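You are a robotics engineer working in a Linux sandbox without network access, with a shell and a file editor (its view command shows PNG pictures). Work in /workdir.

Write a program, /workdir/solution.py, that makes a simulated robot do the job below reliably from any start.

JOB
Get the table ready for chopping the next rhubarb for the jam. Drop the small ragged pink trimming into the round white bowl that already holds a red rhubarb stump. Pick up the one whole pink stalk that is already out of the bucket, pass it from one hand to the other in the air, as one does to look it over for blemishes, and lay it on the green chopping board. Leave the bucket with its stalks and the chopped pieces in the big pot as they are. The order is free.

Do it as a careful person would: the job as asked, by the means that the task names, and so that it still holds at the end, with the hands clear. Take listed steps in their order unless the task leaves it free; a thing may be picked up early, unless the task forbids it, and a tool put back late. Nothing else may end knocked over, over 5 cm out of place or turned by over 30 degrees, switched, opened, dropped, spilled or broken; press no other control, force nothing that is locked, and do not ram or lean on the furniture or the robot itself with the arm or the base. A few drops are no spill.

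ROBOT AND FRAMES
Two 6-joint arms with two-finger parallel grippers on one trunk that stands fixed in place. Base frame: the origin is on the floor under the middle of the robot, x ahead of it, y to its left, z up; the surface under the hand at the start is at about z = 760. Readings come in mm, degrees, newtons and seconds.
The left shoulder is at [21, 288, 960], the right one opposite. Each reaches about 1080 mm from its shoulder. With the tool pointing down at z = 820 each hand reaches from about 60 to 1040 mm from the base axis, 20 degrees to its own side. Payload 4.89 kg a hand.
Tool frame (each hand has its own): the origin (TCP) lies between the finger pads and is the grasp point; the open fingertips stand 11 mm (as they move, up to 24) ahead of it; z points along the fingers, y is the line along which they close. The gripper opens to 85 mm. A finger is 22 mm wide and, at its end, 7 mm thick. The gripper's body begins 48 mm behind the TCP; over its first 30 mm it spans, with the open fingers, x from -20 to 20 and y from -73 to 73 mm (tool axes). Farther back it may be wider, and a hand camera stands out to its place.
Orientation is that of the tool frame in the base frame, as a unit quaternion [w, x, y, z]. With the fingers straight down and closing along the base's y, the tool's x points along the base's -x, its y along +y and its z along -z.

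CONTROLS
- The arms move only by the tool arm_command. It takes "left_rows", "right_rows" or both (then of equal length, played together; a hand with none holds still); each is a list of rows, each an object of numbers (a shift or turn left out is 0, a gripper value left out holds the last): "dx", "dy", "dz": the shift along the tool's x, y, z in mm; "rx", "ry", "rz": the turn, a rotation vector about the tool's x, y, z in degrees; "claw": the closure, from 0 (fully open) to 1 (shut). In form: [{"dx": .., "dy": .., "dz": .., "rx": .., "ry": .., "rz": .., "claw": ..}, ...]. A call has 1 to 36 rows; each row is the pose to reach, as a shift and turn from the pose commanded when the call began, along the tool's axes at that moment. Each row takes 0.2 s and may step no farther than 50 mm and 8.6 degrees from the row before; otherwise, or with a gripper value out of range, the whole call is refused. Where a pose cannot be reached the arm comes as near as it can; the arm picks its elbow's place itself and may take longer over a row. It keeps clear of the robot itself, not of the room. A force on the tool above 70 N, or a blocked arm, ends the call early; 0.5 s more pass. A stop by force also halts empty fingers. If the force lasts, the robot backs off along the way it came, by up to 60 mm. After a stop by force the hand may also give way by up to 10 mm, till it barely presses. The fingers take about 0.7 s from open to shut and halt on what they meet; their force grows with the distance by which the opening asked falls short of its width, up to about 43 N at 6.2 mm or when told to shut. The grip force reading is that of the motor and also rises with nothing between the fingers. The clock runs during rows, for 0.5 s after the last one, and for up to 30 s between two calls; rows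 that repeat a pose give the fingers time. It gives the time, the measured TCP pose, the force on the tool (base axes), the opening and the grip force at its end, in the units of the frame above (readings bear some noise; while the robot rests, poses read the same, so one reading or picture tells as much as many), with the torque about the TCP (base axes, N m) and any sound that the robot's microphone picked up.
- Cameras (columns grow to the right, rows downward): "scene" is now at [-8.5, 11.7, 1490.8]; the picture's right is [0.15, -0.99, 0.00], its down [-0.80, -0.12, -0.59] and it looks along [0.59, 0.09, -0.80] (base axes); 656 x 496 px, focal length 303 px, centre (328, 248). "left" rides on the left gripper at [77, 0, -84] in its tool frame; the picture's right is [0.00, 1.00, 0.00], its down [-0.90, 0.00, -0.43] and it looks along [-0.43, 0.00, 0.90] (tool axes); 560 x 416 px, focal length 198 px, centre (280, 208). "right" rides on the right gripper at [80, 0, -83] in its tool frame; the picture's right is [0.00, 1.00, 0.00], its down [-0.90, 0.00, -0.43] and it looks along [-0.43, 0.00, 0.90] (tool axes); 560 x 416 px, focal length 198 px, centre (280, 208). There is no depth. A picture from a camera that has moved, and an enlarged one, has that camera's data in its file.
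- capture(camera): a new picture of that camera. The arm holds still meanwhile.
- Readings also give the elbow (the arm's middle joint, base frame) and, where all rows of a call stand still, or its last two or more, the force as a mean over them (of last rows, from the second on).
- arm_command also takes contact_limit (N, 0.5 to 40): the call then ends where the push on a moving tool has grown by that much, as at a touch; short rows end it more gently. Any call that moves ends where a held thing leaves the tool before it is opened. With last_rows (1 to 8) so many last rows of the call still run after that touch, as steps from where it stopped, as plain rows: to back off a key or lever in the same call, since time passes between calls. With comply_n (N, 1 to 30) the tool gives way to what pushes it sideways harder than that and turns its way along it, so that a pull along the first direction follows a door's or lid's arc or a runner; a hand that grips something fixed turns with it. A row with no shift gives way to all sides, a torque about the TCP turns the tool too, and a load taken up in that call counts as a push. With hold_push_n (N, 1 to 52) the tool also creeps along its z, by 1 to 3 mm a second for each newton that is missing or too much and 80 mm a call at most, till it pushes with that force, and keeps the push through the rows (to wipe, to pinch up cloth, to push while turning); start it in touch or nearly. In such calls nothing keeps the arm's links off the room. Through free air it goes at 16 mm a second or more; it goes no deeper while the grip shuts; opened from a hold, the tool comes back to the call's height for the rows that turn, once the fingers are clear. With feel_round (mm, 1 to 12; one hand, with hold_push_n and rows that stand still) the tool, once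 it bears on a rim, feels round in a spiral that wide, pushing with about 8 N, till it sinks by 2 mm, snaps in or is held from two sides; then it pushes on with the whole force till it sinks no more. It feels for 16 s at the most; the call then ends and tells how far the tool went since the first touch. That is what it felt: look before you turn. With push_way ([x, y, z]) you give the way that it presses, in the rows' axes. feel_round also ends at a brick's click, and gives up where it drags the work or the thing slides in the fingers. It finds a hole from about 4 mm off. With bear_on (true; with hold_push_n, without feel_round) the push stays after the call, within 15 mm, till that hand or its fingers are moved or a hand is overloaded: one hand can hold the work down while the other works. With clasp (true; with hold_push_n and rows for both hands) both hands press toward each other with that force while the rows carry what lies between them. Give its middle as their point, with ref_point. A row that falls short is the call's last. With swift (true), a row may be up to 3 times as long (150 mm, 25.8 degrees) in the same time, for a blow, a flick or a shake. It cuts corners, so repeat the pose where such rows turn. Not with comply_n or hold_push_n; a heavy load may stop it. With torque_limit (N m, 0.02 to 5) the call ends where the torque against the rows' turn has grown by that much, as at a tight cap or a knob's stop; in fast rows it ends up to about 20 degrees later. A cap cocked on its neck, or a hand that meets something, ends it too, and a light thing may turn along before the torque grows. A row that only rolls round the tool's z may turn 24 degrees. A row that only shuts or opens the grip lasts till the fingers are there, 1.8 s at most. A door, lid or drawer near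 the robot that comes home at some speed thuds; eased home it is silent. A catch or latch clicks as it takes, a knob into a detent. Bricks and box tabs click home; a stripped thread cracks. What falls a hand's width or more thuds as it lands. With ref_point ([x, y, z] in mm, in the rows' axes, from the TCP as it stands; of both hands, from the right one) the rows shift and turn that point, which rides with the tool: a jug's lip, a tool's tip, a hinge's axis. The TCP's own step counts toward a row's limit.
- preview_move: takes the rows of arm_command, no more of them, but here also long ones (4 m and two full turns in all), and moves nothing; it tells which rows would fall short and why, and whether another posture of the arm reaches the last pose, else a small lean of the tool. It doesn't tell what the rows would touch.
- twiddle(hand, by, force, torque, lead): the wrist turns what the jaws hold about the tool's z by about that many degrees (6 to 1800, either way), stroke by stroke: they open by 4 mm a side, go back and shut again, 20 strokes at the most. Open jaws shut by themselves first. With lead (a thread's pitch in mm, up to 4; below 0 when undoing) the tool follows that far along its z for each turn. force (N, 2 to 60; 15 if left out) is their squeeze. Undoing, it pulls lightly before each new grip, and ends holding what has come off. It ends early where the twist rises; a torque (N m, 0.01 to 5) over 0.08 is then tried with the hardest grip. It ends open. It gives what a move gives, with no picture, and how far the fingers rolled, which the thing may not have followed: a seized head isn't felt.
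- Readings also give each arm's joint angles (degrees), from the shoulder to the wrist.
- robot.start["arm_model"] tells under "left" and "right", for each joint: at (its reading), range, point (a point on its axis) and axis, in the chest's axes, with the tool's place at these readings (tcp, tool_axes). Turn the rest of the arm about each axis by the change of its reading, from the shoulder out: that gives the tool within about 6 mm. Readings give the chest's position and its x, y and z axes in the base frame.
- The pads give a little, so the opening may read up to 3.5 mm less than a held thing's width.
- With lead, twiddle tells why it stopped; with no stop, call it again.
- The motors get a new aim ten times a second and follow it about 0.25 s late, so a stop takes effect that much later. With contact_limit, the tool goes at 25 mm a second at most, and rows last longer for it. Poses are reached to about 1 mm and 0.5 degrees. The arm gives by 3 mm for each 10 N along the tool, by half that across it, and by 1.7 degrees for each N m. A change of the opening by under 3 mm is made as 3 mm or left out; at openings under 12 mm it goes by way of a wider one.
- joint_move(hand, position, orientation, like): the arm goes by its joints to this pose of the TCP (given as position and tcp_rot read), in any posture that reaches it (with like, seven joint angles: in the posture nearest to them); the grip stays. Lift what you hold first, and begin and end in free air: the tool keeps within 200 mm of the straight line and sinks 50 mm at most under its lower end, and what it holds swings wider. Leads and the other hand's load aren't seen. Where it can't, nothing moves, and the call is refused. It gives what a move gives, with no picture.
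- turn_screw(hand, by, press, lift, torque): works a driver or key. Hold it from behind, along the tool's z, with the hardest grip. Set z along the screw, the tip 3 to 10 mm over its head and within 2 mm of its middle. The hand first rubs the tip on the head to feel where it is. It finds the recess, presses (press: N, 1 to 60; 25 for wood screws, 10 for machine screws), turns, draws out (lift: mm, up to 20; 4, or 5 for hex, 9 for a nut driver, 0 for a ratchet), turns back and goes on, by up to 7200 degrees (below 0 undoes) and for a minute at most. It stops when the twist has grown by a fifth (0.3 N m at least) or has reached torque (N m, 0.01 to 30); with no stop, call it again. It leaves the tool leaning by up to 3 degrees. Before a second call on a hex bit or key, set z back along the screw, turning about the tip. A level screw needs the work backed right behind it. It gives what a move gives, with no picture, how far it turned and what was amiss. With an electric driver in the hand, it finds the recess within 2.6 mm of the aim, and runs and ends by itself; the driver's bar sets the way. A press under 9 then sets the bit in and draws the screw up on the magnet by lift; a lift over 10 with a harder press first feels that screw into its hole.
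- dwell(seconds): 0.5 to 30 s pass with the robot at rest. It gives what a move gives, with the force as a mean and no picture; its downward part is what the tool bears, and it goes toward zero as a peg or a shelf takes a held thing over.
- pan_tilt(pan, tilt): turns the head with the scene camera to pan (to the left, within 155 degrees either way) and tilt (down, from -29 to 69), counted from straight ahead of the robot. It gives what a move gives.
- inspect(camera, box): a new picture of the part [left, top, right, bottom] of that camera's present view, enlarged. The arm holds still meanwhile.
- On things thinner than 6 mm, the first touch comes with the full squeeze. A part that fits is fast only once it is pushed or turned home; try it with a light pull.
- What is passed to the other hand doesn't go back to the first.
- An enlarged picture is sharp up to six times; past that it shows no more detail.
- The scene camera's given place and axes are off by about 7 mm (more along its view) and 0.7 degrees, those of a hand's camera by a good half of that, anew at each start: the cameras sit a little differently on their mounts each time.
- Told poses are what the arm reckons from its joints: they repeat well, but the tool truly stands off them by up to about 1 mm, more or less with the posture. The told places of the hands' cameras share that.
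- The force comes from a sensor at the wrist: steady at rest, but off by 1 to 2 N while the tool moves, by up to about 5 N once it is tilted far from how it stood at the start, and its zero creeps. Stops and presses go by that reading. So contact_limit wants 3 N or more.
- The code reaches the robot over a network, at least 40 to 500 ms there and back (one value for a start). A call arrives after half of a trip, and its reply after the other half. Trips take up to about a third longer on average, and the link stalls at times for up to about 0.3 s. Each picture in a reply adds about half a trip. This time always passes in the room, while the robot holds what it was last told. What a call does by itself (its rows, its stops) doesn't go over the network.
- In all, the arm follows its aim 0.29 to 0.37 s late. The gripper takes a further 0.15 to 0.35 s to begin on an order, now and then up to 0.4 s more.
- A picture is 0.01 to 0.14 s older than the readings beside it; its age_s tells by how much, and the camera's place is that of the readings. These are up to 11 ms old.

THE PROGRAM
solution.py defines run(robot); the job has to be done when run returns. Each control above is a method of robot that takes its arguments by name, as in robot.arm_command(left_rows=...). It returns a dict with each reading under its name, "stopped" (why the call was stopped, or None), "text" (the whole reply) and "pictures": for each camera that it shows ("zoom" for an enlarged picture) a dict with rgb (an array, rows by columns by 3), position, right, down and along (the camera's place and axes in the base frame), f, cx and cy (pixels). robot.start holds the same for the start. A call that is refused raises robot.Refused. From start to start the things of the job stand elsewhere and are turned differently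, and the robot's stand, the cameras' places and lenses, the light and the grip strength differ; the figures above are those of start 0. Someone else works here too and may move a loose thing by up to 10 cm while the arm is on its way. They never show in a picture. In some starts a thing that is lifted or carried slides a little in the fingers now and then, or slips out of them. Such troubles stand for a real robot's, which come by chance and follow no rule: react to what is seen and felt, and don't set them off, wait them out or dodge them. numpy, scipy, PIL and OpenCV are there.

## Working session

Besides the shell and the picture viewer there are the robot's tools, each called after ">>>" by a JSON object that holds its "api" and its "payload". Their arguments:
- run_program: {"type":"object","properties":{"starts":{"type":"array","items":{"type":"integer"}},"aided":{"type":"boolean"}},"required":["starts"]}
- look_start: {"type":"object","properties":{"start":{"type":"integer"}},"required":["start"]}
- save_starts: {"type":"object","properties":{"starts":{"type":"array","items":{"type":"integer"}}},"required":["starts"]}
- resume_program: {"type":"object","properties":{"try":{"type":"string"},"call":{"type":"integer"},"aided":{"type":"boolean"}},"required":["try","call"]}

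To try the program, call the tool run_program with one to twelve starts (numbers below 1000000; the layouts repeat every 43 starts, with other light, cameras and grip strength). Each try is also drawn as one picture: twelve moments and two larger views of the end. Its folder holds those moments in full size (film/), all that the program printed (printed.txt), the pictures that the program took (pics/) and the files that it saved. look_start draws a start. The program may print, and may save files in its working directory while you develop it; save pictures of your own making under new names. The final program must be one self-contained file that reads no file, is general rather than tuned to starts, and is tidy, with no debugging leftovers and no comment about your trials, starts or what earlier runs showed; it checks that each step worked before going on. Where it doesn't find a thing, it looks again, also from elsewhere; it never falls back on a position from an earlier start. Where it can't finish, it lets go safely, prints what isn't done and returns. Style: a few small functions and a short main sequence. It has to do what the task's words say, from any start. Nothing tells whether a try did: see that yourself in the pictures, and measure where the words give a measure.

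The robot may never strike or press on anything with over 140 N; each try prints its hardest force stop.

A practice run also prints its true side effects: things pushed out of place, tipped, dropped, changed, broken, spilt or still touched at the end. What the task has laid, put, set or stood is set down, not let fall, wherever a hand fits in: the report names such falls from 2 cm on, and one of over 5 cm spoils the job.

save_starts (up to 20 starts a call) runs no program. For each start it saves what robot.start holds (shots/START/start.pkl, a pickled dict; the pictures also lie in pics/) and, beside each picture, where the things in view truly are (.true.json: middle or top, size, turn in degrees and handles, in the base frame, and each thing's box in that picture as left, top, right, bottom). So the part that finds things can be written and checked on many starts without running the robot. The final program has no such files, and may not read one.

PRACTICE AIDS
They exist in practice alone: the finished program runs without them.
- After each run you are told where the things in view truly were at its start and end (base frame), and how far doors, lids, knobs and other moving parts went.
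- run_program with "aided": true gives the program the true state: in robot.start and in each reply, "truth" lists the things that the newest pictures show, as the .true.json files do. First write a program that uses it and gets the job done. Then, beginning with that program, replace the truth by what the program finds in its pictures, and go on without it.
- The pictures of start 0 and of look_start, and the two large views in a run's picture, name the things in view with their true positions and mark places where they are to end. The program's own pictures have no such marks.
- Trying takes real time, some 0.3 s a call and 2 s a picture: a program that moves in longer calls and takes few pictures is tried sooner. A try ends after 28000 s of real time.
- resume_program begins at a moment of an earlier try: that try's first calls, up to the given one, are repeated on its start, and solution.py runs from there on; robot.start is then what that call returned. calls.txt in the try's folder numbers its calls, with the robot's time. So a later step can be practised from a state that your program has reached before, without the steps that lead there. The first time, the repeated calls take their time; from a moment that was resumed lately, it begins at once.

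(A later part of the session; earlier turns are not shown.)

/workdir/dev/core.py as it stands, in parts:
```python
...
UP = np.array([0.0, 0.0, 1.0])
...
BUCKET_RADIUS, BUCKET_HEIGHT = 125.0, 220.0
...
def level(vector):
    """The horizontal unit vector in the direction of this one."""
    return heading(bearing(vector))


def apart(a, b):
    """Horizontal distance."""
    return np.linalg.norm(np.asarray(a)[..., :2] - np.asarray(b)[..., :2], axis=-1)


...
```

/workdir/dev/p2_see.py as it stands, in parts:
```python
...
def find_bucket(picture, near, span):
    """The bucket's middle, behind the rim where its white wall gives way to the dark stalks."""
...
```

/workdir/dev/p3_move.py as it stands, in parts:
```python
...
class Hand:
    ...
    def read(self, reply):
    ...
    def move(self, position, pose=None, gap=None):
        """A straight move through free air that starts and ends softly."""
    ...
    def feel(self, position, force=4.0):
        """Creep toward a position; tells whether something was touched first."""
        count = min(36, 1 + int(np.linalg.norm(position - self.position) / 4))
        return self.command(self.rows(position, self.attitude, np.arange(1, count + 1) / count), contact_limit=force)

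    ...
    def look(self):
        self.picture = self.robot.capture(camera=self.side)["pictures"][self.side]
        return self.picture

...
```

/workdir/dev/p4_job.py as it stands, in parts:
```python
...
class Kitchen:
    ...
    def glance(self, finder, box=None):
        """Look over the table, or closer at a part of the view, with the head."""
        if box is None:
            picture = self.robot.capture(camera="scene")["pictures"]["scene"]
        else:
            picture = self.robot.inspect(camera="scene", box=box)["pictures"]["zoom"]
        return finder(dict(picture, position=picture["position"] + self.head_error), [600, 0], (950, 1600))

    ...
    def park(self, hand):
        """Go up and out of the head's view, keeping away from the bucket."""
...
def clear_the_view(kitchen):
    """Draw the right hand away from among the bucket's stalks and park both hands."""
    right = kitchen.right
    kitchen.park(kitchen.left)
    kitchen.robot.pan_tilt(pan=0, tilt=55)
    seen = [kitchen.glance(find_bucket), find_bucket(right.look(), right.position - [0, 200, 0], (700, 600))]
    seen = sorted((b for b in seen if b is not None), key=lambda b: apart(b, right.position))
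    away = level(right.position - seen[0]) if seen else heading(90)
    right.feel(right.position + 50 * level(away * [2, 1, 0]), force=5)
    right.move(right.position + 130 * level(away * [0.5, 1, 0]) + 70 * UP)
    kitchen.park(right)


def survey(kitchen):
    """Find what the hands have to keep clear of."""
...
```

```bash
cd /workdir && cat dev/p2_see.py; cat dev/dbg.py; cat dev/build.sh
```

```text
# ---------------------------------------------------------------- seeing

class View:
    """A picture laid onto a plane, with its colours sorted into masks."""

    def __init__(self, picture, centre, span, cell=2.0, axes=((1, 0, 0), (0, 1, 0))):
        self.cell = cell
        rows, columns = (np.arange(-s / 2, s / 2, cell) for s in span)
        self.points = centre + rows[:, None, None] * axes[0] + columns[:, None] * axes[1]
        rays = self.points - picture["position"]
        depth = np.maximum(rays @ picture["along"], 1e-3)
        u = picture["cx"] - 0.5 + picture["f"] * (rays @ picture["right"]) / depth
        v = picture["cy"] - 0.5 + picture["f"] * (rays @ picture["down"]) / depth
        image = cv2.GaussianBlur(np.asarray(picture["rgb"], np.float32), (0, 0), 0.8)
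        colours = cv2.remap(image, u.astype(np.float32), v.astype(np.float32), cv2.INTER_LINEAR)
        self.sort_colours(colours, image)

    def sort_colours(self, colours, image):
        """The table's wood is the reference for brightness and hue."""
        r, g, b = image.reshape(-1, 3).T
        wood = image.reshape(-1, 3)[(r > 50) & (g < 0.55 * r) & (g > 1.3 * b)]
        wood = np.median(wood, axis=0) if len(wood) > 500 else np.array([130.0, 53.0, 26.0])
        r, g, b = np.moveaxis(colours / wood[0], -1, 0)
        self.light = r
        self.redness = (r - g) / (r + 0.02)
        self.rosiness = (b - g) / np.maximum(r - g, 0.05) - (wood[2] - wood[1]) / (wood[0] - wood[1])
        self.pink = (self.rosiness > 0.27) & (self.redness > 0.42) & (r > 0.3)
        self.brown = (self.redness > 0.1) & (self.redness < 0.48) & (r > 0.22) & (r < 1.0) & (b < g)
        self.green = (g > 0.92 * r) & (g > 1.6 * b) & (g > 0.4)
        self.grey = (abs(self.redness) < 0.2) & (b > 0.62 * g) & (b < 1.2 * g) & (g > 0.2)
        self.white = self.grey & (g > 0.55)
        # Glare adds white to the linear colours, which leaves their differences as they are.
        r, g, b, wood = r ** 2.2, g ** 2.2, b ** 2.2, (wood / wood[0]) ** 2.2
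        self.chroma = (r - g) / (wood[0] - wood[1])
        self.tint = (b - g) / np.maximum(r - g, 0.05) - (wood[2] - wood[1]) / (wood[0] - wood[1])

    def blur(self, values, radius):
        return cv2.GaussianBlur(values.astype(np.float32), (0, 0), radius / self.cell)

    def disc(self, radius):
        return cv2.getStructuringElement(cv2.MORPH_ELLIPSE, (2 * int(radius / self.cell) + 1,) * 2)

    def tidy(self, mask, close=0, strip=0):
        """Fill gaps up to the one radius, then strip off parts under the other."""
        mask = cv2.morphologyEx(mask.astype(np.uint8), cv2.MORPH_CLOSE, self.disc(close))
        return cv2.morphologyEx(mask, cv2.MORPH_OPEN, self.disc(strip)) > 0

    def blob(self, mask):
        points = self.points[mask]
        mean = points.mean(axis=0)
        axes = np.linalg.eigh(np.cov(points.T))[1]
        along, across = (points - mean) @ axes[:, 2], (points - mean) @ axes[:, 1]
        centre = mean + axes[:, 2] * (along.max() + along.min()) / 2
        return Blob(centre, axes[:, 2], np.ptp(along), 3.5 * across.std(),
                    len(points) * self.cell ** 2, mask)

    def blobs(self, mask, least):
        """The mask's connected parts of at least this area, largest first."""
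        labels, _ = ndimage.label(mask)
        areas = np.bincount(labels[mask], minlength=1) * self.cell ** 2
        return [self.blob(labels == k) for k in np.argsort(-areas) if areas[k] >= least]

    def around(self, mask, radius):
        return (cv2.dilate(mask.astype(np.uint8), self.disc(radius)) > 0) & ~mask


def find_rim(view, mask, radius, least, contents=None):
    """The centre of the circle of about this radius that best bounds a patch of the mask and holds the contents."""
    reach = int(1.2 * radius / view.cell)
    steps = np.arange(-reach, reach + 1) * view.cell
    distance = np.hypot(steps[:, None], steps)

    def share(of, inner, outer):
        ring = ((distance >= inner) & (distance < outer)).astype(np.float32)
        return cv2.filter2D(of.astype(np.float32), -1, ring / ring.sum(), borderType=cv2.BORDER_CONSTANT)

    radii = radius * np.array([1, 1.04, 1.08])
    score = np.max([share(mask, r - 8, r - 1) - share(mask, r, r + 7) for r in radii], axis=0)
    score = np.minimum(score, 1.2 * share(mask, 0.55 * radius, radius))
    if contents is not None:
        score[share(contents, 0, 0.8 * radius) < 0.004] = 0
    best = np.unravel_index(score.argmax(), score.shape)
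    return view.points[best] if score[best] > least else None


def find_bowl(picture, near, span):
    """The white bowl with something red in it: the middle of its rim."""
    view = View(picture, at_height(near, TABLE + BOWL_HEIGHT), span)
    red = (view.rosiness > 0.25) & (view.redness > 0.33) & (view.light > 0.2)
    return find_rim(view, view.white & (view.light > 0.7), BOWL_RADIUS, 0.38, red)


def find_pot(picture, near, span):
    """The middle of the pot's rim."""
    view = View(picture, at_height(near, TABLE + POT_HEIGHT), span, cell=3.0)
    return find_rim(view, view.grey, POT_RADIUS, 0.4)


def find_bucket(picture, near, span):
    """The bucket's middle, behind the rim where its white wall gives way to the dark stalks."""
    view = View(picture, at_height(near, TABLE + BUCKET_HEIGHT), span, cell=3.0)
    stalks = view.tidy((view.rosiness > 0.15) & (view.redness > 0.4) & (view.light < 0.8), close=6, strip=15)
    stalks, wall = view.blur(stalks, 25), view.blur(view.tidy(view.white, close=3, strip=6), 25)
    rays, slope = (view.points - picture["position"])[..., :2], np.dstack(np.gradient(stalks - wall))
    facing = (rays * slope).sum(axis=2) / (np.linalg.norm(rays, axis=2) * np.linalg.norm(slope, axis=2) + 1e-9)
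    meeting = stalks * wall * (facing > 0.3)
    rims = view.blobs(meeting > max(0.035, 0.6 * meeting.max()), 30)
    if not rims:
        return None
    middle = view.points[max(rims, key=lambda b: meeting[b.mask].sum()).mask].mean(axis=0)
    return middle + 0.85 * BUCKET_RADIUS * level(middle - picture["position"])


def find_board(picture, near, span):
    """The green board without its tab; things may hide parts of it."""
    view = View(picture, at_height(near, TABLE + BOARD_HEIGHT), span)
    patches = view.blobs(view.tidy(view.green, close=14, strip=14), 2000)
    if not patches:
        return None
    parts = [p for p in patches if apart(p.centre, patches[0].centre) < 0.8 * BOARD_LENGTH]
    points = np.vstack([view.points[p.mask] for p in parts])
    angle = cv2.minAreaRect(points[:, :2].astype(np.float32))[2]
    centre, sides = np.zeros(3), []
    for axis in (heading(angle), heading(angle + 90)):
        counts, edges = np.histogram(points @ axis, bins=int(np.ptp(points @ axis) / 4))
        full = np.flatnonzero(counts * view.cell ** 2 / 4 > 75)
        low, high = (edges[full[0]], edges[full[-1] + 1]) if len(full) else (0, 0)
        centre += axis * (low + high) / 2
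        sides.append(high - low)
    if abs(max(sides) - BOARD_LENGTH) > 25 or abs(min(sides) - BOARD_WIDTH) > 25:
        return None
    return Thing(at_height(centre, TABLE + BOARD_HEIGHT), heading(angle + 90 * np.argmax(sides)))


def find_stalk(picture, near, span):
    """The one whole stalk that lies by itself."""
    view = View(picture, at_height(near, TABLE + 12), span)
    red_on_green = view.tidy(view.green, close=22) & (view.redness > 0.3)
    rods = [b for b in view.blobs(view.tidy(view.pink | red_on_green, close=5, strip=4), 2500)
            if 0.82 < b.length / STALK_LENGTH < 1.15 and b.width < 36]
    if not rods:
        return None
    rod = max(rods, key=lambda b: np.median(view.rosiness[b.mask]))
    return Thing(rod.centre, rod.axis)


def brown_body(view, tip):
    """How well a brown patch of the trimming's size adjoins a pink tip, and the way to it."""
    brown = (view.tint < -0.12) & (view.chroma < 0.7) & (view.redness > 0.1) & (view.light > 0.2)
    offsets = view.points[brown & (apart(view.points, tip) < 70)] - tip
    fits = []
    for angle in range(0, 360, 3):
        along, across = offsets @ heading(angle), abs(offsets @ heading(angle + 90))
        weights = np.clip(1.5 - across / 14, -0.6, 1)[(along > 24) & (along < 54) & (across < 40)]
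        fits.append((weights.sum() * view.cell ** 2 / 630, angle))
    fit, angle = max(fits)
    return min(fit, 1.0), heading(angle)


def find_trimming(picture, near, span):
    """The trimming lying in the open: the middle of its small pink end, and the way to its brown body."""
    view = View(picture, at_height(near, TABLE + 8), span, cell=1.5)
    tint = np.clip(view.tint, -0.05, 0.2) * (view.chroma > 0.2)
    bare = view.green | (view.chroma > 0.1) & (abs(view.tint + 0.1) < 0.2)
    best, best_score = None, 0.22
    for tip in view.blobs(view.blur(tint, 3) - view.blur(tint, 30) > 0.055, 300):
        if tip.length > 53 or tip.width < 14 or view.white[view.around(tip.mask, 25)].mean() > 0.4:
            continue
        fit, axis = brown_body(view, tip.centre)
        openness = bare[abs(apart(view.points, tip.centre + 18 * axis) - 57) < 12].mean()
        score = fit * openness * min(np.percentile(view.chroma[tip.mask], 75), 1.0)
        if openness > 0.5 and score > best_score:
            best, best_score = Thing(tip.centre, axis), score
    return best


def find_held_stalk(picture, grip, outward):
    """How far a held stalk sticks out from the grip, and its upward slope, in the upright plane through it."""
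    view = View(picture, grip + 170 * outward - 25 * UP, (300, 240), axes=(outward, UP))
    rods = [b for b in view.blobs(view.tidy(view.pink, close=5, strip=5), 1500) if b.length > 80 and b.width < 60]
    if not rods:
        return None
    axis = rods[0].axis * np.sign(rods[0].axis @ outward)
    return (rods[0].centre - grip) @ outward + rods[0].length / 2, np.degrees(np.arcsin(axis[2]))


def trimming_in_bowl(picture, bowl):
    """Whether the bowl shows the trimming's bright pink or its brown besides the dark stump."""
    view = View(picture, at_height(bowl, TABLE + BOWL_HEIGHT), (2 * BOWL_RADIUS,) * 2, cell=1.0)
    inside = apart(view.points, bowl) < BOWL_RADIUS - 4
    pink = view.tidy(view.pink & (view.light > 0.9) & inside, strip=2)
    brown = view.tidy(view.brown & (view.redness > 0.22) & (view.rosiness < 0.15) & inside, strip=3)
    return pink.sum() + brown.sum() > 250




# ======== practice only
import json as _json
_LOG=[]; _run=run; _T={}
def note(*a): _LOG.append('      '+' '.join(str(x) for x in a))
def _f(v): return '['+' '.join('%.0f'%x for x in np.ravel(v))+']'
class _Spy:
    def __init__(s,r): s._r=r; s.start=r.start; s.Refused=r.Refused; s.n=0; s.path=[]
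    def __getattr__(s,name):
        def call(**kw):
            r=getattr(s._r,name)(**kw); s.n+=1
            if name=='arm_command':
                h='left' if 'left_rows' in kw else 'right'
                s.path.append((s.n,h,kw[h+'_rows'],{k:r[k] for k in r if k.startswith(h)},r['stopped']))
                extra=[l for l in r['text'].split('\n') if ':' not in l or l.split(':')[0].split('_')[0].split(' ')[0] not in ('clock','left','right','chest','head')]
                _LOG.append(f"{s.n} t{r['clock']} {h} {_f(r[h+'_position'])} q{_f(r[h+'_joint angles'])} gap {r[h+'_finger_gap']} F{_f(r[h+'_ft_force'])} {'feel ' if 'contact_limit' in kw else ''}{' | '.join(extra)[:170]}")
            elif name in('capture','inspect'):
                T=r.get('truth') or []; T=T['things'] if isinstance(T,dict) else T; o=''
                for t in T:
                    if t['name'] in('rhubarb trimming','scrap bowl','chopping board') or (t['name']=='rhubarb stalk' and t.get('size',[0])[0]==341):
                        v=(tuple(t['centre']),t['yaw'],t['tilt'])
                        if _T.get(t['name'])!=v: _T[t['name']]=v; o+=f" <{t['name'].split()[1]} {_f(v[0])} y{v[1]:.0f} t{v[2]}>"
                _LOG.append(f"{s.n} {name} {kw.get('camera')}{o}")
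            return r
        return call
def _wrap(name):
    f=globals()[name]
    def g(*a,**k):
        r=f(*a,**k)
        if isinstance(r,Thing): o=_f(r.centre)+' ax %.0f pitch %.1f'%(bearing(r.axis),np.degrees(np.arcsin(r.axis[2])))
        elif isinstance(r,tuple): o=' '.join((' '.join(_f(y) for y in x) if isinstance(x,Plan) else '%.1f'%x if np.ndim(x)==0 else _f(x)) for x in r)
        elif isinstance(r,np.ndarray): o=_f(r)
        else: o=str(r)
        _LOG.append(f'      {name} -> {o}'); return r
    globals()[name]=g
for _n in [n for n in list(globals()) if n.startswith(('find_','plan_')) and n!='find_rim']+['stalk_on_board']: _wrap(_n)
_print=print
def print(*a): _LOG.append('#### '+' '.join(map(str,a))); _print(*a)
def run(robot):
    spy=_Spy(robot)
    try: _run(spy)
    finally:
        open('log.txt','w').write('\n'.join(_LOG)+'\n')
        _json.dump({'start':{k:v for k,v in robot.start.items() if k.startswith(('left','right'))},'path':spy.path},open('path.json','w'))
cd /workdir/dev; cat p1_head.py p2_see.py p3_move.py p4_job.py > core.py
if [ "$1" = final ]; then cp core.py ../solution.py; else cat core.py dbg.py > ../solution.py; fi
```

```bash
cd /workdir && cat dev/esc.py; cat dev/brief.py; ls runs | tail -20
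```

```text
from common import *
exec(open('core.py').read())
np.set_printoptions(precision=0,suppress=True,linewidth=200)
seen={}
for s in starts():
    o=offset(s)
    for t in truth(s):
        if t['name']=='rhubarb stalk' and t['centre'][2]>880: seen.setdefault(int(t['size'][0]),(np.array(t['centre'])-o,t['size'],t['yaw']))
pts=[]
for L,(c,size,yaw) in sorted(seen.items()):
    dz=c[2]-772; h=np.sqrt(max((L/2)**2-dz**2,0)); d=heading(yaw)
    if d@(c-[470,-520,0])<0: d=-d
    tip=c+h*d+dz*UP
    if L==593: line=[c+[10,-40,30],np.array([475,-330,1165.]),np.array([449,-208,1206.])]
    elif L==472: line=[c+[0,-20,15],np.array([395,-310,1070.]),np.array([390,-233,1110.])]
    elif L==419: line=[np.array([470,-400,960.]),np.array([436,-180,821.])]
    else: line=[c,tip]
    for a,b in zip(line,line[1:]): pts+=list(np.linspace(a,b,12))
    if __name__=='__main__' and tip[2]>1120: print(L,c,line[-1],end='; ')
pts=np.array(pts)
base=np.array([60,-420,960.])
def arm(p,yaw=0):
    d=apart(p,base); az=bearing(p-base)-np.degrees(np.arcsin(134/d)); r=np.sqrt(d*d-134**2)-100; z=p[2]+242-960
    D=np.hypot(r,z); a=np.arctan2(z,r)+np.arccos(np.clip((425**2+D*D-392**2)/(2*425*D),-1,1))
    e=base+425*(np.cos(a)*heading(az)+np.sin(a)*UP); w=base+r*heading(az)+z*UP; side=heading(az+90)
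    links=[np.c_[np.linspace(e,w,9),[64,55,46,46,46,46,46,46,52]],np.c_[np.linspace(base,e,8)+138*side,[62]*8],np.c_[[w+134*side,p+242*UP],[55,55]]]
    gap=85; finger = [(gap / 2 + 2, 8, 9), (gap / 2 + 10, -10, 13), (gap / 2 + 20, -30, 13),(44 + gap / 6, -55, 14), (44 + gap / 6, -78, 14)]
    hand = np.array([(0, s * y, z, r) for y, z, r in finger for s in (-1, 1)]+ [(0, 0, z, 42) for z in (-105, -150, -195)] + [(55, 0, -115, 15), (85, 0, -95, 24)])
    return np.vstack(links),np.c_[p+rotation(attitude(yaw)).apply(hand[:,:3]),hand[:,3]]
def clear(p,o,yaw=0): return [ (np.linalg.norm(b[:,None,:3]-(pts+o),axis=2)-b[:,3:]-15).min() for b in arm(p,yaw)]
def tail(P):
    p=P[-1]; return P+[at_height(np.minimum(p[:2],[600,100]),OVER_STALKS),np.array([250,-250,OVER_STALKS])]
def old(p,b):
    away=level(p-b); a=p+50*level(away*[2,1,0]); return tail([p,a,a+130*level(away*[.5,1,0])+70*UP])
def new(p,b):
    away=level(p-b); far=b[0]+205
    lim=lambda q:np.r_[min(q[0],max(p[0],far)),q[1:]]
    a=lim(p+50*level(away*[2,1,0])); return tail([p,a,lim(a+130*level(away*[.5,1,0])+70*UP)])
def new2(p,b):
    away=level(p-b); out=np.clip(b[0]+200-p[0],-50,50) if away[0]>0.05 else 50*away[0]
    a=p+50*level([max(out,0) if away[0]>0.05 else out,35,0]); return tail([p,a,a+[0,130,70]])
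if __name__=='__main__':
    print()
    for s in starts():
        st=load(s); o=offset(s); p=np.array(st['right_position']); b=o+[445,-505,980]
        row=[]
        for pol in (old,new,new2):
            P=pol(p,b); C=np.array([clear(x,o) for u,v in zip(P,P[1:]) for x in np.linspace(u,v,12)]); row.append(C.min(0))
        c0=np.array(clear(p,o))
        if min(r.min() for r in row)<45: print(s,o[:2],p-o,'start',c0,'old',row[0],'new',row[1],'new2',row[2])
import sys,re,glob
for f in sorted(glob.glob(f'/workdir/runs/{sys.argv[1]}_*/log.txt')):
    L=open(f).read().split('\n'); out=[]; last={}
    for i,l in enumerate(L):
        m=re.match(r'(\d+) t[\d.]+ (left|right) \[(.*?)\] q\[(.*?)\] gap ([\d.]+) F\[(.*?)\] ?(.*)',l)
        if m:
            n,h,p,q,g,F,ex=m.groups(); g=float(g)
            if 'force on the tool changed' in ex: out.append(f'T{p.split()[2]}')
            ex=re.sub(r'stopped in row \d+ \(\w+ hand\): the force on the tool changed.*','',ex).replace('feel','').strip(' |')
            if ex: out.append(f'[{n}: {ex[:70]}]')
            if g<40 and abs(g-last.get(h,85))>0.9: out.append(f'{h[0]}g{g}')
            if max(abs(float(x)) for x in F.split())>3.5: out.append(f'F{F}')
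            if abs(float(q.split()[6]))>160: out.append('roll'+q.split()[6])
            last[h]=g
        elif '####' in l and 'done:' not in l[:11]: out.append(l[5:])
        elif 'inbowl' in l: out.append(l.strip())
        elif '-> None' in l: out.append(l.strip().replace(' -> None','?').replace('find_',''))
        elif 'held_stalk' in l: out.append('p'+l.split()[-1])
        if i>8:
            for m in re.finditer(r'<(bowl|board) (.*?)>',l): out.append(f'<{l.split()[0]} {m.group(1)} {m.group(2)}>')
    print(f.split('/')[-2][4:],' '.join(out))
014_start106
014_start108
014_start110
014_start115
014_start86
014_start88
014_start96
014_start97
017_start115
017_start131
017_start136
017_start181
017_start215
017_start244
017_start265
017_start282
017_start288
017_start44
017_start70
017_start86
```

```bash
cd /workdir && python - <<'E'
p='dev/p4_job.py'; s=open(p).read()
old=s[s.index("    seen = sorted((b for b in seen if b is not None)"):s.index("    kitchen.park(right)\n\n\ndef survey")]
new='''    bucket = min((b for b in seen if b is not None), key=lambda b: apart(b, right.position), default=beside)
    away = level(right.position - bucket)
    # Stretching out any farther would lower the elbow onto the stalks' tops.
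    farthest = [max(right.position[0], bucket[0] + BUCKET_RADIUS + 80), np.inf, np.inf]
    right.feel(np.minimum(right.position + 50 * level(away * [2, 1, 0]), farthest), force=5)
    right.move(np.minimum(right.position + 130 * level(away * [0.5, 1, 0]) + 70 * UP, farthest))
'''
s=s.replace(old,new)
s=s.replace('''    seen = [kitchen.glance(find_bucket), find_bucket(right.look(), right.position - [0, 200, 0], (700, 600))]
''','''    beside = right.position - [0, 200, 0]
    seen = [kitchen.glance(find_bucket), find_bucket(right.look(), beside, (700, 600))]
''')
open(p,'w').write(s)
E
sed -n '/^def clear_the_view/,/^def survey/p' dev/p4_job.py; bash dev/build.sh; python -c "import solution"
```

```text
def clear_the_view(kitchen):
    """Draw the right hand away from among the bucket's stalks and park both hands."""
    right = kitchen.right
    kitchen.park(kitchen.left)
    kitchen.robot.pan_tilt(pan=0, tilt=55)
    beside = right.position - [0, 200, 0]
    seen = [kitchen.glance(find_bucket), find_bucket(right.look(), beside, (700, 600))]
    bucket = min((b for b in seen if b is not None), key=lambda b: apart(b, right.position), default=beside)
    away = level(right.position - bucket)
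    # Stretching out any farther would lower the elbow onto the stalks' tops.
    farthest = [max(right.position[0], bucket[0] + BUCKET_RADIUS + 80), np.inf, np.inf]
    right.feel(np.minimum(right.position + 50 * level(away * [2, 1, 0]), farthest), force=5)
    right.move(np.minimum(right.position + 130 * level(away * [0.5, 1, 0]) + 70 * UP, farthest))
    kitchen.park(right)


def survey(kitchen):
```

>>> {"api": "run_program", "payload": {"starts": [215,7,129,158,201,228,258,21,30,301,316,329], "aided": true}}

```text
start 215: the program ran to its end; ended at 122 s after 70 calls; force stops 0; side effects: none; picture: runs/018_start215/film.png
truly, at the start (base frame, mm): rhubarb trimming middle [566.0, -58.0, 765.0], turned -83.0 degrees; scrap bowl middle [710.0, -130.0, 794.0], turned 90.0 degrees; rhubarb stalk middle [354.0, 214.0, 769.0], turned 86.0 degrees; chopping board middle [374.0, -129.0, 764.0], turned 91.0 degrees; rhubarb stalk middle [540.0, -470.0, 988.0], turned 88.0 degrees; rhubarb stalk middle [527.0, -448.0, 959.0], turned -9.0 degrees; rhubarb stalk middle [565.0, -484.0, 933.0], turned -31.0 degrees; rhubarb stalk middle [481.0, -423.0, 1023.0], turned 97.0 degrees; rhubarb stalk middle [496.0, -402.0, 959.0], turned 40.0 degrees; rhubarb stalk middle [539.0, -429.0, 907.0], turned 7.0 degrees; rhubarb stalk middle [565.0, -490.0, 874.0], turned -22.0 degrees; rhubarb stalk middle [518.0, -457.0, 897.0], turned 1.0 degrees; bucket handle middle [542.0, -479.0, 885.0], turned to -0.0 degrees (shut 0.0, open 251.0); rhubarb stalk middle [497.0, -465.0, 913.0], turned -7.0 degrees; rhubarb stalk middle [508.0, -497.0, 914.0], turned -66.0 degrees; rhubarb stalk middle [471.0, -473.0, 934.0], turned 119.0 degrees
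truly, at the end (base frame, mm): rhubarb trimming middle [706.0, -117.0, 789.0], turned -91.0 degrees; scrap bowl middle [710.0, -130.0, 794.0], turned 90.0 degrees; rhubarb stalk middle [370.0, -123.0, 777.0], turned 60.0 degrees; chopping board middle [374.0, -129.0, 764.0], turned 91.0 degrees; rhubarb stalk middle [402.0, -387.0, 962.0], turned 91.0 degrees; rhubarb stalk middle [481.0, -423.0, 1023.0], turned 97.0 degrees; rhubarb stalk middle [387.0, -470.0, 1001.0], turned 152.0 degrees; sugar tub middle [560.0, 500.0, 833.0], turned 50.0 degrees; rhubarb stalk middle [377.0, -461.0, 967.0], turned 109.0 degrees; rhubarb stalk middle [438.0, -476.0, 996.0], turned 163.0 degrees; rhubarb stalk middle [379.0, -516.0, 991.0], turned 134.0 degrees; rhubarb stalk middle [373.0, -515.0, 975.0], turned 180.0 degrees
truly, parts that move: bucket handle turns from 0 (shut) to 251 (open) degrees: -0 at the start, -0 to -0 on the way, -0 at the end; shutter button slides from 0 (shut) to 2 (open) mm: -0 at the start, -0 to -0 on the way, -0 at the end
done: the trimming into the bowl
done: the stalk onto the board

start 7: the program ran to its end; ended at 128 s after 70 calls; force stops 0; side effects: none; picture: runs/018_start7/film.png
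truly, at the start (base frame, mm): rhubarb trimming middle [598.0, -92.0, 765.0], turned 5.0 degrees; scrap bowl middle [760.0, -130.0, 794.0], turned 90.0 degrees; rhubarb stalk middle [316.0, 221.0, 769.0], turned 94.0 degrees; chopping board middle [424.0, -129.0, 764.0], turned 91.0 degrees; rhubarb stalk middle [590.0, -470.0, 988.0], turned 88.0 degrees; rhubarb stalk middle [577.0, -448.0, 959.0], turned -9.0 degrees; rhubarb stalk middle [531.0, -423.0, 1023.0], turned 97.0 degrees; rhubarb stalk middle [546.0, -402.0, 959.0], turned 40.0 degrees; rhubarb stalk middle [615.0, -484.0, 933.0], turned -31.0 degrees; rhubarb stalk middle [589.0, -429.0, 907.0], turned 7.0 degrees; rhubarb stalk middle [568.0, -457.0, 897.0], turned 1.0 degrees; stock pot middle [713.0, 174.0, 840.0], turned 94.0 degrees; rhubarb stalk middle [547.0, -465.0, 913.0], turned -7.0 degrees; bucket handle middle [592.0, -479.0, 885.0], turned to -0.0 degrees (shut 0.0, open 251.0); rhubarb stalk middle [615.0, -490.0, 874.0], turned -22.0 degrees; rhubarb stalk middle [511.0, -389.0, 902.0], turned 95.0 degrees
truly, at the end (base frame, mm): rhubarb trimming middle [752.0, -127.0, 789.0], turned -52.0 degrees; scrap bowl middle [760.0, -130.0, 794.0], turned 90.0 degrees; rhubarb stalk middle [409.0, -130.0, 777.0], turned 59.0 degrees; chopping board middle [424.0, -129.0, 764.0], turned 91.0 degrees; rhubarb stalk middle [452.0, -387.0, 962.0], turned 91.0 degrees; rhubarb stalk middle [437.0, -470.0, 1001.0], turned 152.0 degrees; sugar tub middle [610.0, 500.0, 833.0], turned 50.0 degrees; rhubarb stalk middle [531.0, -423.0, 1023.0], turned 97.0 degrees; rhubarb stalk middle [427.0, -461.0, 967.0], turned 109.0 degrees
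truly, parts that move: bucket handle turns from 0 (shut) to 251 (open) degrees: -0 at the start, -0 to -0 on the way, -0 at the end; shutter button slides from 0 (shut) to 2 (open) mm: -0 at the start, -0 to -0 on the way, -0 at the end
done: the trimming into the bowl
done: the stalk onto the board

start 129: the program ran to its end; ended at 125 s after 70 calls; force stops 0; side effects: none; picture: runs/018_start129/film.png
truly, at the start (base frame, mm): rhubarb trimming middle [566.0, -58.0, 765.0], turned -83.0 degrees; scrap bowl middle [710.0, -130.0, 794.0], turned 90.0 degrees; rhubarb stalk middle [354.0, 214.0, 769.0], turned 86.0 degrees; chopping board middle [374.0, -128.0, 764.0], turned 91.0 degrees; rhubarb stalk middle [481.0, -423.0, 1023.0], turned 97.0 degrees; rhubarb stalk middle [540.0, -470.0, 988.0], turned 88.0 degrees; rhubarb stalk middle [527.0, -448.0, 959.0], turned -9.0 degrees; rhubarb stalk middle [496.0, -402.0, 959.0], turned 40.0 degrees; rhubarb stalk middle [565.0, -484.0, 933.0], turned -31.0 degrees; rhubarb stalk middle [539.0, -429.0, 907.0], turned 7.0 degrees; rhubarb stalk middle [439.0, -476.0, 996.0], turned 163.0 degrees; rhubarb stalk middle [402.0, -387.0, 962.0], turned 91.0 degrees; stock pot middle [663.0, 174.0, 840.0], turned 94.0 degrees; rhubarb stalk middle [519.0, -456.0, 897.0], turned 1.0 degrees; rhubarb stalk middle [497.0, -465.0, 913.0], turned -7.0 degrees; rhubarb stalk middle [472.0, -472.0, 934.0], turned 119.0 degrees
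truly, at the end (base frame, mm): rhubarb trimming middle [706.0, -118.0, 789.0], turned -92.0 degrees; scrap bowl middle [710.0, -130.0, 794.0], turned 90.0 degrees; rhubarb stalk middle [365.0, -126.0, 777.0], turned 60.0 degrees; chopping board middle [374.0, -128.0, 764.0], turned 91.0 degrees; rhubarb stalk middle [402.0, -387.0, 962.0], turned 91.0 degrees; rhubarb stalk middle [481.0, -423.0, 1023.0], turned 97.0 degrees; rhubarb stalk middle [387.0, -470.0, 1001.0], turned 152.0 degrees; sugar tub middle [560.0, 500.0, 833.0], turned 50.0 degrees; rhubarb stalk middle [377.0, -461.0, 967.0], turned 109.0 degrees; rhubarb stalk middle [439.0, -476.0, 996.0], turned 163.0 degrees; rhubarb stalk middle [379.0, -516.0, 991.0], turned 134.0 degrees; rhubarb stalk middle [373.0, -515.0, 975.0], turned 180.0 degrees
truly, parts that move: shutter button slides from 0 (shut) to 2 (open) mm: -0 at the start, -0 to -0 on the way, -0 at the end; bucket handle turns from 0 (shut) to 251 (open) degrees: -0 at the start, -0 to -0 on the way, -0 at the end
done: the trimming into the bowl
done: the stalk onto the board

start 158: the program ran to its end; ended at 136 s after 70 calls; force stops 0; side effects: none; picture: runs/018_start158/film.png
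truly, at the start (base frame, mm): rhubarb trimming middle [569.0, -74.0, 765.0], turned 97.0 degrees; scrap bowl middle [710.0, -130.0, 794.0], turned 90.0 degrees; rhubarb stalk middle [345.0, 229.0, 769.0], turned 72.0 degrees; chopping board middle [374.0, -128.0, 764.0], turned 91.0 degrees; rhubarb stalk middle [481.0, -423.0, 1023.0], turned 97.0 degrees; rhubarb stalk middle [540.0, -470.0, 988.0], turned 88.0 degrees; rhubarb stalk middle [496.0, -402.0, 959.0], turned 40.0 degrees; rhubarb stalk middle [527.0, -448.0, 959.0], turned -9.0 degrees; rhubarb stalk middle [539.0, -429.0, 907.0], turned 7.0 degrees; rhubarb stalk middle [565.0, -484.0, 933.0], turned -31.0 degrees; rhubarb stalk middle [402.0, -387.0, 962.0], turned 91.0 degrees; rhubarb stalk middle [439.0, -476.0, 996.0], turned 163.0 degrees; rhubarb stalk middle [519.0, -456.0, 897.0], turned 1.0 degrees; rhubarb stalk middle [461.0, -388.0, 902.0], turned 95.0 degrees; rhubarb stalk middle [497.0, -465.0, 913.0], turned -7.0 degrees; rhubarb stalk middle [472.0, -472.0, 934.0], turned 119.0 degrees
truly, at the end (base frame, mm): rhubarb trimming middle [718.0, -142.0, 795.0], turned 97.0 degrees; scrap bowl middle [710.0, -130.0, 794.0], turned 90.0 degrees; rhubarb stalk middle [366.0, -126.0, 777.0], turned 59.0 degrees; chopping board middle [374.0, -129.0, 764.0], turned 91.0 degrees; rhubarb stalk middle [402.0, -387.0, 962.0], turned 91.0 degrees; rhubarb stalk middle [481.0, -423.0, 1023.0], turned 97.0 degrees; rhubarb stalk middle [387.0, -470.0, 1001.0], turned 152.0 degrees; sugar tub middle [560.0, 500.0, 833.0], turned 50.0 degrees; rhubarb stalk middle [377.0, -461.0, 967.0], turned 109.0 degrees; rhubarb stalk middle [439.0, -476.0, 996.0], turned 163.0 degrees; rhubarb stalk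 middle [379.0, -516.0, 991.0], turned 134.0 degrees
truly, parts that move: bucket handle turns from 0 (shut) to 251 (open) degrees: -0 at the start, -0 to -0 on the way, -0 at the end; shutter button slides from 0 (shut) to 2 (open) mm: -0 at the start, -0 to -0 on the way, -0 at the end
done: the trimming into the bowl
done: the stalk onto the board

start 201: the program ran to its end; ended at 134 s after 70 calls; force stops 0; side effects: none; picture: runs/018_start201/film.png
truly, at the start (base frame, mm): rhubarb trimming middle [569.0, -74.0, 765.0], turned 97.0 degrees; scrap bowl middle [710.0, -130.0, 794.0], turned 90.0 degrees; rhubarb stalk middle [345.0, 229.0, 769.0], turned 72.0 degrees; chopping board middle [374.0, -128.0, 764.0], turned 91.0 degrees; rhubarb stalk middle [481.0, -423.0, 1023.0], turned 97.0 degrees; rhubarb stalk middle [540.0, -470.0, 988.0], turned 88.0 degrees; rhubarb stalk middle [496.0, -402.0, 959.0], turned 40.0 degrees; rhubarb stalk middle [527.0, -448.0, 959.0], turned -9.0 degrees; rhubarb stalk middle [539.0, -429.0, 907.0], turned 7.0 degrees; rhubarb stalk middle [565.0, -484.0, 933.0], turned -31.0 degrees; rhubarb stalk middle [439.0, -476.0, 996.0], turned 163.0 degrees; rhubarb stalk middle [402.0, -387.0, 962.0], turned 91.0 degrees; rhubarb stalk middle [461.0, -388.0, 902.0], turned 95.0 degrees; rhubarb stalk middle [497.0, -465.0, 913.0], turned -7.0 degrees; rhubarb stalk middle [472.0, -472.0, 934.0], turned 119.0 degrees; rhubarb stalk middle [519.0, -456.0, 897.0], turned 1.0 degrees
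truly, at the end (base frame, mm): rhubarb trimming middle [719.0, -143.0, 793.0], turned 88.0 degrees; scrap bowl middle [710.0, -130.0, 794.0], turned 90.0 degrees; rhubarb stalk middle [356.0, -129.0, 777.0], turned 59.0 degrees; chopping board middle [374.0, -129.0, 764.0], turned 91.0 degrees; rhubarb stalk middle [402.0, -387.0, 962.0], turned 91.0 degrees; rhubarb stalk middle [481.0, -423.0, 1023.0], turned 97.0 degrees; rhubarb stalk middle [387.0, -470.0, 1001.0], turned 152.0 degrees; sugar tub middle [560.0, 500.0, 833.0], turned 50.0 degrees; rhubarb stalk middle [377.0, -461.0, 967.0], turned 109.0 degrees; rhubarb stalk middle [439.0, -476.0, 996.0], turned 163.0 degrees; rhubarb stalk middle [379.0, -516.0, 991.0], turned 134.0 degrees
truly, parts that move: shutter button slides from 0 (shut) to 2 (open) mm: -0 at the start, -0 to -0 on the way, -0 at the end; bucket handle turns from 0 (shut) to 251 (open) degrees: -0 at the start, -0 to -0 on the way, -0 at the end
done: the trimming into the bowl
done: the stalk onto the board

start 228: the program ran to its end; ended at 140 s after 70 calls; force stops 0; side effects: none; picture: runs/018_start228/film.png
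truly, at the start (base frame, mm): rhubarb trimming middle [611.0, -85.0, 765.0], turned -19.0 degrees; scrap bowl middle [760.0, -130.0, 794.0], turned 90.0 degrees; rhubarb stalk middle [453.0, 343.0, 769.0], turned -85.0 degrees; chopping board middle [424.0, -128.0, 764.0], turned 91.0 degrees; rhubarb stalk middle [531.0, -423.0, 1023.0], turned 97.0 degrees; rhubarb stalk middle [546.0, -402.0, 959.0], turned 40.0 degrees; rhubarb stalk middle [452.0, -387.0, 962.0], turned 91.0 degrees; rhubarb stalk middle [577.0, -448.0, 959.0], turned -9.0 degrees; rhubarb stalk middle [590.0, -470.0, 988.0], turned 88.0 degrees; rhubarb stalk middle [489.0, -476.0, 996.0], turned 163.0 degrees; rhubarb stalk middle [511.0, -388.0, 902.0], turned 95.0 degrees; rhubarb stalk middle [437.0, -470.0, 1001.0], turned 152.0 degrees; rhubarb stalk middle [589.0, -429.0, 907.0], turned 7.0 degrees; rhubarb stalk middle [522.0, -472.0, 934.0], turned 119.0 degrees; rhubarb stalk middle [427.0, -461.0, 967.0], turned 109.0 degrees; rhubarb stalk middle [547.0, -465.0, 913.0], turned -7.0 degrees
truly, at the end (base frame, mm): rhubarb trimming middle [744.0, -125.0, 789.0], turned -36.0 degrees; scrap bowl middle [760.0, -130.0, 794.0], turned 90.0 degrees; rhubarb stalk middle [402.0, -129.0, 777.0], turned -122.0 degrees; chopping board middle [424.0, -128.0, 764.0], turned 91.0 degrees; rhubarb stalk middle [452.0, -387.0, 962.0], turned 91.0 degrees; rhubarb stalk middle [437.0, -470.0, 1001.0], turned 152.0 degrees; sugar tub middle [610.0, 500.0, 833.0], turned 50.0 degrees; rhubarb stalk middle [533.0, -421.0, 1022.0], turned 96.0 degrees; rhubarb stalk middle [427.0, -461.0, 967.0], turned 109.0 degrees
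truly, parts that move: shutter button slides from 0 (shut) to 2 (open) mm: -0 at the start, -0 to -0 on the way, -0 at the end
done: the trimming into the bowl
done: the stalk onto the board

start 258: the program ran to its end; ended at 126 s after 70 calls; force stops 0; side effects: none; picture: runs/018_start258/film.png
truly, at the start (base frame, mm): rhubarb trimming middle [566.0, -58.0, 765.0], turned -83.0 degrees; scrap bowl middle [710.0, -130.0, 794.0], turned 90.0 degrees; rhubarb stalk middle [354.0, 214.0, 769.0], turned 86.0 degrees; chopping board middle [374.0, -129.0, 764.0], turned 91.0 degrees; rhubarb stalk middle [496.0, -402.0, 959.0], turned 40.0 degrees; rhubarb stalk middle [481.0, -423.0, 1023.0], turned 97.0 degrees; rhubarb stalk middle [402.0, -387.0, 962.0], turned 91.0 degrees; rhubarb stalk middle [461.0, -389.0, 902.0], turned 95.0 degrees; rhubarb stalk middle [527.0, -448.0, 959.0], turned -9.0 degrees; rhubarb stalk middle [539.0, -429.0, 907.0], turned 7.0 degrees; rhubarb stalk middle [540.0, -470.0, 988.0], turned 88.0 degrees; rhubarb stalk middle [438.0, -476.0, 996.0], turned 163.0 degrees; rhubarb stalk middle [427.0, -436.0, 901.0], turned 58.0 degrees; rhubarb stalk middle [471.0, -473.0, 934.0], turned 119.0 degrees; rhubarb stalk middle [518.0, -457.0, 897.0], turned 1.0 degrees; rhubarb stalk middle [497.0, -465.0, 913.0], turned -7.0 degrees
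truly, at the end (base frame, mm): rhubarb trimming middle [707.0, -123.0, 789.0], turned -95.0 degrees; scrap bowl middle [710.0, -130.0, 794.0], turned 90.0 degrees; rhubarb stalk middle [354.0, -141.0, 777.0], turned 60.0 degrees; chopping board middle [374.0, -129.0, 764.0], turned 91.0 degrees; rhubarb stalk middle [481.0, -423.0, 1023.0], turned 97.0 degrees; rhubarb stalk middle [402.0, -387.0, 962.0], turned 91.0 degrees; rhubarb stalk middle [387.0, -470.0, 1001.0], turned 152.0 degrees; sugar tub middle [560.0, 500.0, 833.0], turned 50.0 degrees; rhubarb stalk middle [377.0, -461.0, 967.0], turned 109.0 degrees; rhubarb stalk middle [438.0, -476.0, 996.0], turned 163.0 degrees; rhubarb stalk middle [379.0, -516.0, 991.0], turned 134.0 degrees; rhubarb stalk middle [373.0, -515.0, 975.0], turned 180.0 degrees
truly, parts that move: shutter button slides from 0 (shut) to 2 (open) mm: -0 at the start, -0 to -0 on the way, -0 at the end; bucket handle turns from 0 (shut) to 251 (open) degrees: -0 at the start, -0 to -0 on the way, -0 at the end
done: the trimming into the bowl
done: the stalk onto the board

start 21: the program ran to its end; ended at 130 s after 70 calls; force stops 0; side effects: none; picture: runs/018_start21/film.png
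truly, at the start (base frame, mm): rhubarb trimming middle [658.0, -133.0, 765.0], turned 34.0 degrees; scrap bowl middle [810.0, -180.0, 794.0], turned 90.0 degrees; rhubarb stalk middle [437.0, 200.0, 769.0], turned -133.0 degrees; chopping board middle [474.0, -178.0, 764.0], turned 91.0 degrees; rhubarb stalk middle [596.0, -452.0, 959.0], turned 40.0 degrees; rhubarb stalk middle [581.0, -473.0, 1023.0], turned 97.0 degrees; rhubarb stalk middle [627.0, -498.0, 959.0], turned -9.0 degrees; rhubarb stalk middle [640.0, -520.0, 988.0], turned 88.0 degrees; rhubarb stalk middle [639.0, -479.0, 907.0], turned 7.0 degrees; rhubarb stalk middle [665.0, -534.0, 933.0], turned -31.0 degrees; rhubarb stalk middle [561.0, -438.0, 902.0], turned 95.0 degrees; rhubarb stalk middle [619.0, -506.0, 897.0], turned 1.0 degrees; rhubarb stalk middle [502.0, -437.0, 962.0], turned 91.0 degrees; rhubarb stalk middle [597.0, -515.0, 913.0], turned -7.0 degrees; rhubarb stalk middle [572.0, -522.0, 934.0], turned 119.0 degrees; bucket handle middle [642.0, -529.0, 885.0], turned to -0.0 degrees (shut 0.0, open 251.0)
truly, at the end (base frame, mm): rhubarb trimming middle [815.0, -191.0, 796.0], turned 80.0 degrees; scrap bowl middle [810.0, -180.0, 794.0], turned 90.0 degrees; rhubarb stalk middle [454.0, -182.0, 777.0], turned -121.0 degrees; chopping board middle [474.0, -178.0, 764.0], turned 91.0 degrees
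truly, parts that move: bucket handle turns from 0 (shut) to 251 (open) degrees: -0 at the start, -0 to -0 on the way, -0 at the end; shutter button slides from 0 (shut) to 2 (open) mm: -0 at the start, -0 to -0 on the way, -0 at the end
done: the trimming into the bowl
done: the stalk onto the board

start 30: the program ran to its end; ended at 122 s after 70 calls; force stops 0; side effects: none; picture: runs/018_start30/film.png
truly, at the start (base frame, mm): rhubarb trimming middle [609.0, -88.0, 765.0], turned -148.0 degrees; scrap bowl middle [760.0, -130.0, 794.0], turned 90.0 degrees; rhubarb stalk middle [412.0, 213.0, 769.0], turned 136.0 degrees; chopping board middle [424.0, -129.0, 764.0], turned 91.0 degrees; rhubarb stalk middle [452.0, -387.0, 962.0], turned 91.0 degrees; rhubarb stalk middle [531.0, -423.0, 1023.0], turned 97.0 degrees; rhubarb stalk middle [437.0, -470.0, 1001.0], turned 152.0 degrees; rhubarb stalk middle [427.0, -461.0, 967.0], turned 109.0 degrees; rhubarb stalk middle [546.0, -402.0, 959.0], turned 40.0 degrees; rhubarb stalk middle [511.0, -389.0, 902.0], turned 95.0 degrees; rhubarb stalk middle [488.0, -476.0, 996.0], turned 163.0 degrees; rhubarb stalk middle [477.0, -436.0, 901.0], turned 58.0 degrees; rhubarb stalk middle [471.0, -496.0, 961.0], turned 115.0 degrees; rhubarb stalk middle [450.0, -502.0, 969.0], turned -155.0 degrees; rhubarb stalk middle [429.0, -516.0, 991.0], turned 134.0 degrees; rhubarb stalk middle [521.0, -473.0, 934.0], turned 119.0 degrees
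truly, at the end (base frame, mm): rhubarb trimming middle [761.0, -131.0, 792.0], turned -152.0 degrees; scrap bowl middle [760.0, -130.0, 794.0], turned 90.0 degrees; rhubarb stalk middle [401.0, -138.0, 777.0], turned 60.0 degrees; chopping board middle [424.0, -129.0, 764.0], turned 91.0 degrees; rhubarb stalk middle [452.0, -387.0, 962.0], turned 91.0 degrees; rhubarb stalk middle [437.0, -470.0, 1001.0], turned 152.0 degrees; sugar tub middle [610.0, 500.0, 833.0], turned 50.0 degrees; rhubarb stalk middle [531.0, -423.0, 1023.0], turned 97.0 degrees; rhubarb stalk middle [427.0, -461.0, 967.0], turned 109.0 degrees
truly, parts that move: shutter button slides from 0 (shut) to 2 (open) mm: -0 at the start, -0 to -0 on the way, -0 at the end; bucket handle turns from 0 (shut) to 251 (open) degrees: -0 at the start, -0 to -0 on the way, -0 at the end
done: the trimming into the bowl
done: the stalk onto the board

start 301: the program ran to its end; ended at 126 s after 70 calls; force stops 0; side effects: none; picture: runs/018_start301/film.png
truly, at the start (base frame, mm): rhubarb trimming middle [566.0, -58.0, 765.0], turned -83.0 degrees; scrap bowl middle [710.0, -130.0, 794.0], turned 90.0 degrees; rhubarb stalk middle [354.0, 214.0, 769.0], turned 86.0 degrees; chopping board middle [374.0, -129.0, 764.0], turned 91.0 degrees; rhubarb stalk middle [481.0, -423.0, 1023.0], turned 97.0 degrees; rhubarb stalk middle [496.0, -402.0, 959.0], turned 40.0 degrees; rhubarb stalk middle [527.0, -448.0, 959.0], turned -9.0 degrees; rhubarb stalk middle [540.0, -470.0, 988.0], turned 88.0 degrees; rhubarb stalk middle [539.0, -429.0, 907.0], turned 7.0 degrees; rhubarb stalk middle [402.0, -387.0, 962.0], turned 91.0 degrees; stock pot middle [663.0, 174.0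, 840.0], turned 94.0 degrees; rhubarb stalk middle [461.0, -389.0, 902.0], turned 95.0 degrees; rhubarb stalk middle [565.0, -484.0, 933.0], turned -31.0 degrees; rhubarb stalk middle [438.0, -476.0, 996.0], turned 163.0 degrees; rhubarb stalk middle [471.0, -473.0, 934.0], turned 119.0 degrees; rhubarb stalk middle [497.0, -465.0, 913.0], turned -7.0 degrees
truly, at the end (base frame, mm): rhubarb trimming middle [706.0, -119.0, 790.0], turned -80.0 degrees; scrap bowl middle [710.0, -130.0, 794.0], turned 90.0 degrees; rhubarb stalk middle [354.0, -137.0, 777.0], turned 59.0 degrees; chopping board middle [374.0, -129.0, 764.0], turned 91.0 degrees; rhubarb stalk middle [402.0, -387.0, 962.0], turned 91.0 degrees; rhubarb stalk middle [481.0, -423.0, 1023.0], turned 97.0 degrees; rhubarb stalk middle [387.0, -470.0, 1001.0], turned 152.0 degrees; sugar tub middle [560.0, 500.0, 833.0], turned 50.0 degrees; rhubarb stalk middle [377.0, -461.0, 967.0], turned 109.0 degrees; rhubarb stalk middle [438.0, -476.0, 996.0], turned 163.0 degrees; rhubarb stalk middle [379.0, -516.0, 991.0], turned 134.0 degrees
truly, parts that move: shutter button slides from 0 (shut) to 2 (open) mm: -0 at the start, -0 to -0 on the way, -0 at the end; bucket handle turns from 0 (shut) to 251 (open) degrees: -0 at the start, -0 to -0 on the way, -0 at the end
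done: the trimming into the bowl
done: the stalk onto the board

start 316: the program ran to its end; ended at 134 s after 70 calls; force stops 0; side effects: none; picture: runs/018_start316/film.png
truly, at the start (base frame, mm): rhubarb trimming middle [611.0, -262.0, 765.0], turned 90.0 degrees; scrap bowl middle [760.0, -230.0, 794.0], turned 90.0 degrees; rhubarb stalk middle [454.0, 149.0, 769.0], turned -105.0 degrees; chopping board middle [424.0, -228.0, 764.0], turned 91.0 degrees; rhubarb stalk middle [452.0, -487.0, 962.0], turned 91.0 degrees; rhubarb stalk middle [531.0, -523.0, 1023.0], turned 97.0 degrees; rhubarb stalk middle [438.0, -570.0, 1001.0], turned 152.0 degrees; rhubarb stalk middle [427.0, -561.0, 967.0], turned 109.0 degrees; rhubarb stalk middle [511.0, -488.0, 902.0], turned 95.0 degrees; stock pot middle [713.0, 74.0, 840.0], turned 94.0 degrees; rhubarb stalk middle [489.0, -576.0, 996.0], turned 163.0 degrees; rhubarb stalk middle [477.0, -536.0, 901.0], turned 58.0 degrees; rhubarb piece middle [678.0, 71.0, 775.0], turned 90.0 degrees; rhubarb stalk middle [450.0, -602.0, 969.0], turned -155.0 degrees; rhubarb stalk middle [471.0, -596.0, 961.0], turned 115.0 degrees; rhubarb stalk middle [429.0, -616.0, 991.0], turned 134.0 degrees
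truly, at the end (base frame, mm): rhubarb trimming middle [766.0, -244.0, 797.0], turned 91.0 degrees; scrap bowl middle [760.0, -230.0, 794.0], turned 90.0 degrees; rhubarb stalk middle [412.0, -232.0, 777.0], turned -121.0 degrees; chopping board middle [424.0, -229.0, 764.0], turned 91.0 degrees; sugar tub middle [610.0, 400.0, 833.0], turned 50.0 degrees
truly, parts that move: shutter button slides from 0 (shut) to 2 (open) mm: -0 at the start, -0 to -0 on the way, -0 at the end; bucket handle turns from 0 (shut) to 251 (open) degrees: -0 at the start, -0 to -0 on the way, -0 at the end
done: the trimming into the bowl
done: the stalk onto the board

start 329: the program ran to its end; ended at 134 s after 70 calls; force stops 0; side effects: none; picture: runs/018_start329/film.png
truly, at the start (base frame, mm): rhubarb trimming middle [561.0, -263.0, 765.0], turned 90.0 degrees; scrap bowl middle [710.0, -230.0, 794.0], turned 90.0 degrees; rhubarb stalk middle [342.0, 215.0, 769.0], turned 109.0 degrees; chopping board middle [374.0, -229.0, 764.0], turned 91.0 degrees; rhubarb stalk middle [402.0, -487.0, 962.0], turned 91.0 degrees; rhubarb stalk middle [481.0, -523.0, 1023.0], turned 97.0 degrees; rhubarb stalk middle [496.0, -502.0, 959.0], turned 40.0 degrees; rhubarb stalk middle [461.0, -489.0, 902.0], turned 95.0 degrees; rhubarb stalk middle [377.0, -561.0, 967.0], turned 109.0 degrees; rhubarb stalk middle [387.0, -570.0, 1001.0], turned 152.0 degrees; stock pot middle [663.0, 74.0, 840.0], turned 94.0 degrees; rhubarb stalk middle [427.0, -536.0, 901.0], turned 58.0 degrees; rhubarb stalk middle [438.0, -576.0, 996.0], turned 163.0 degrees; rhubarb piece middle [628.0, 71.0, 775.0], turned 90.0 degrees; rhubarb stalk middle [527.0, -548.0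, 959.0], turned -9.0 degrees; rhubarb stalk middle [421.0, -596.0, 961.0], turned 115.0 degrees
truly, at the end (base frame, mm): rhubarb trimming middle [717.0, -238.0, 795.0], turned 89.0 degrees; scrap bowl middle [710.0, -230.0, 794.0], turned 90.0 degrees; rhubarb stalk middle [365.0, -227.0, 777.0], turned 59.0 degrees; chopping board middle [374.0, -229.0, 764.0], turned 91.0 degrees; sugar tub middle [560.0, 400.0, 833.0], turned 50.0 degrees; rhubarb stalk middle [402.0, -487.0, 962.0], turned 91.0 degrees
truly, parts that move: shutter button slides from 0 (shut) to 2 (open) mm: -0 at the start, -0 to -0 on the way, -0 at the end; bucket handle turns from 0 (shut) to 251 (open) degrees: -0 at the start, -0 to -0 on the way, -0 at the end
done: the trimming into the bowl
done: the stalk onto the board
```

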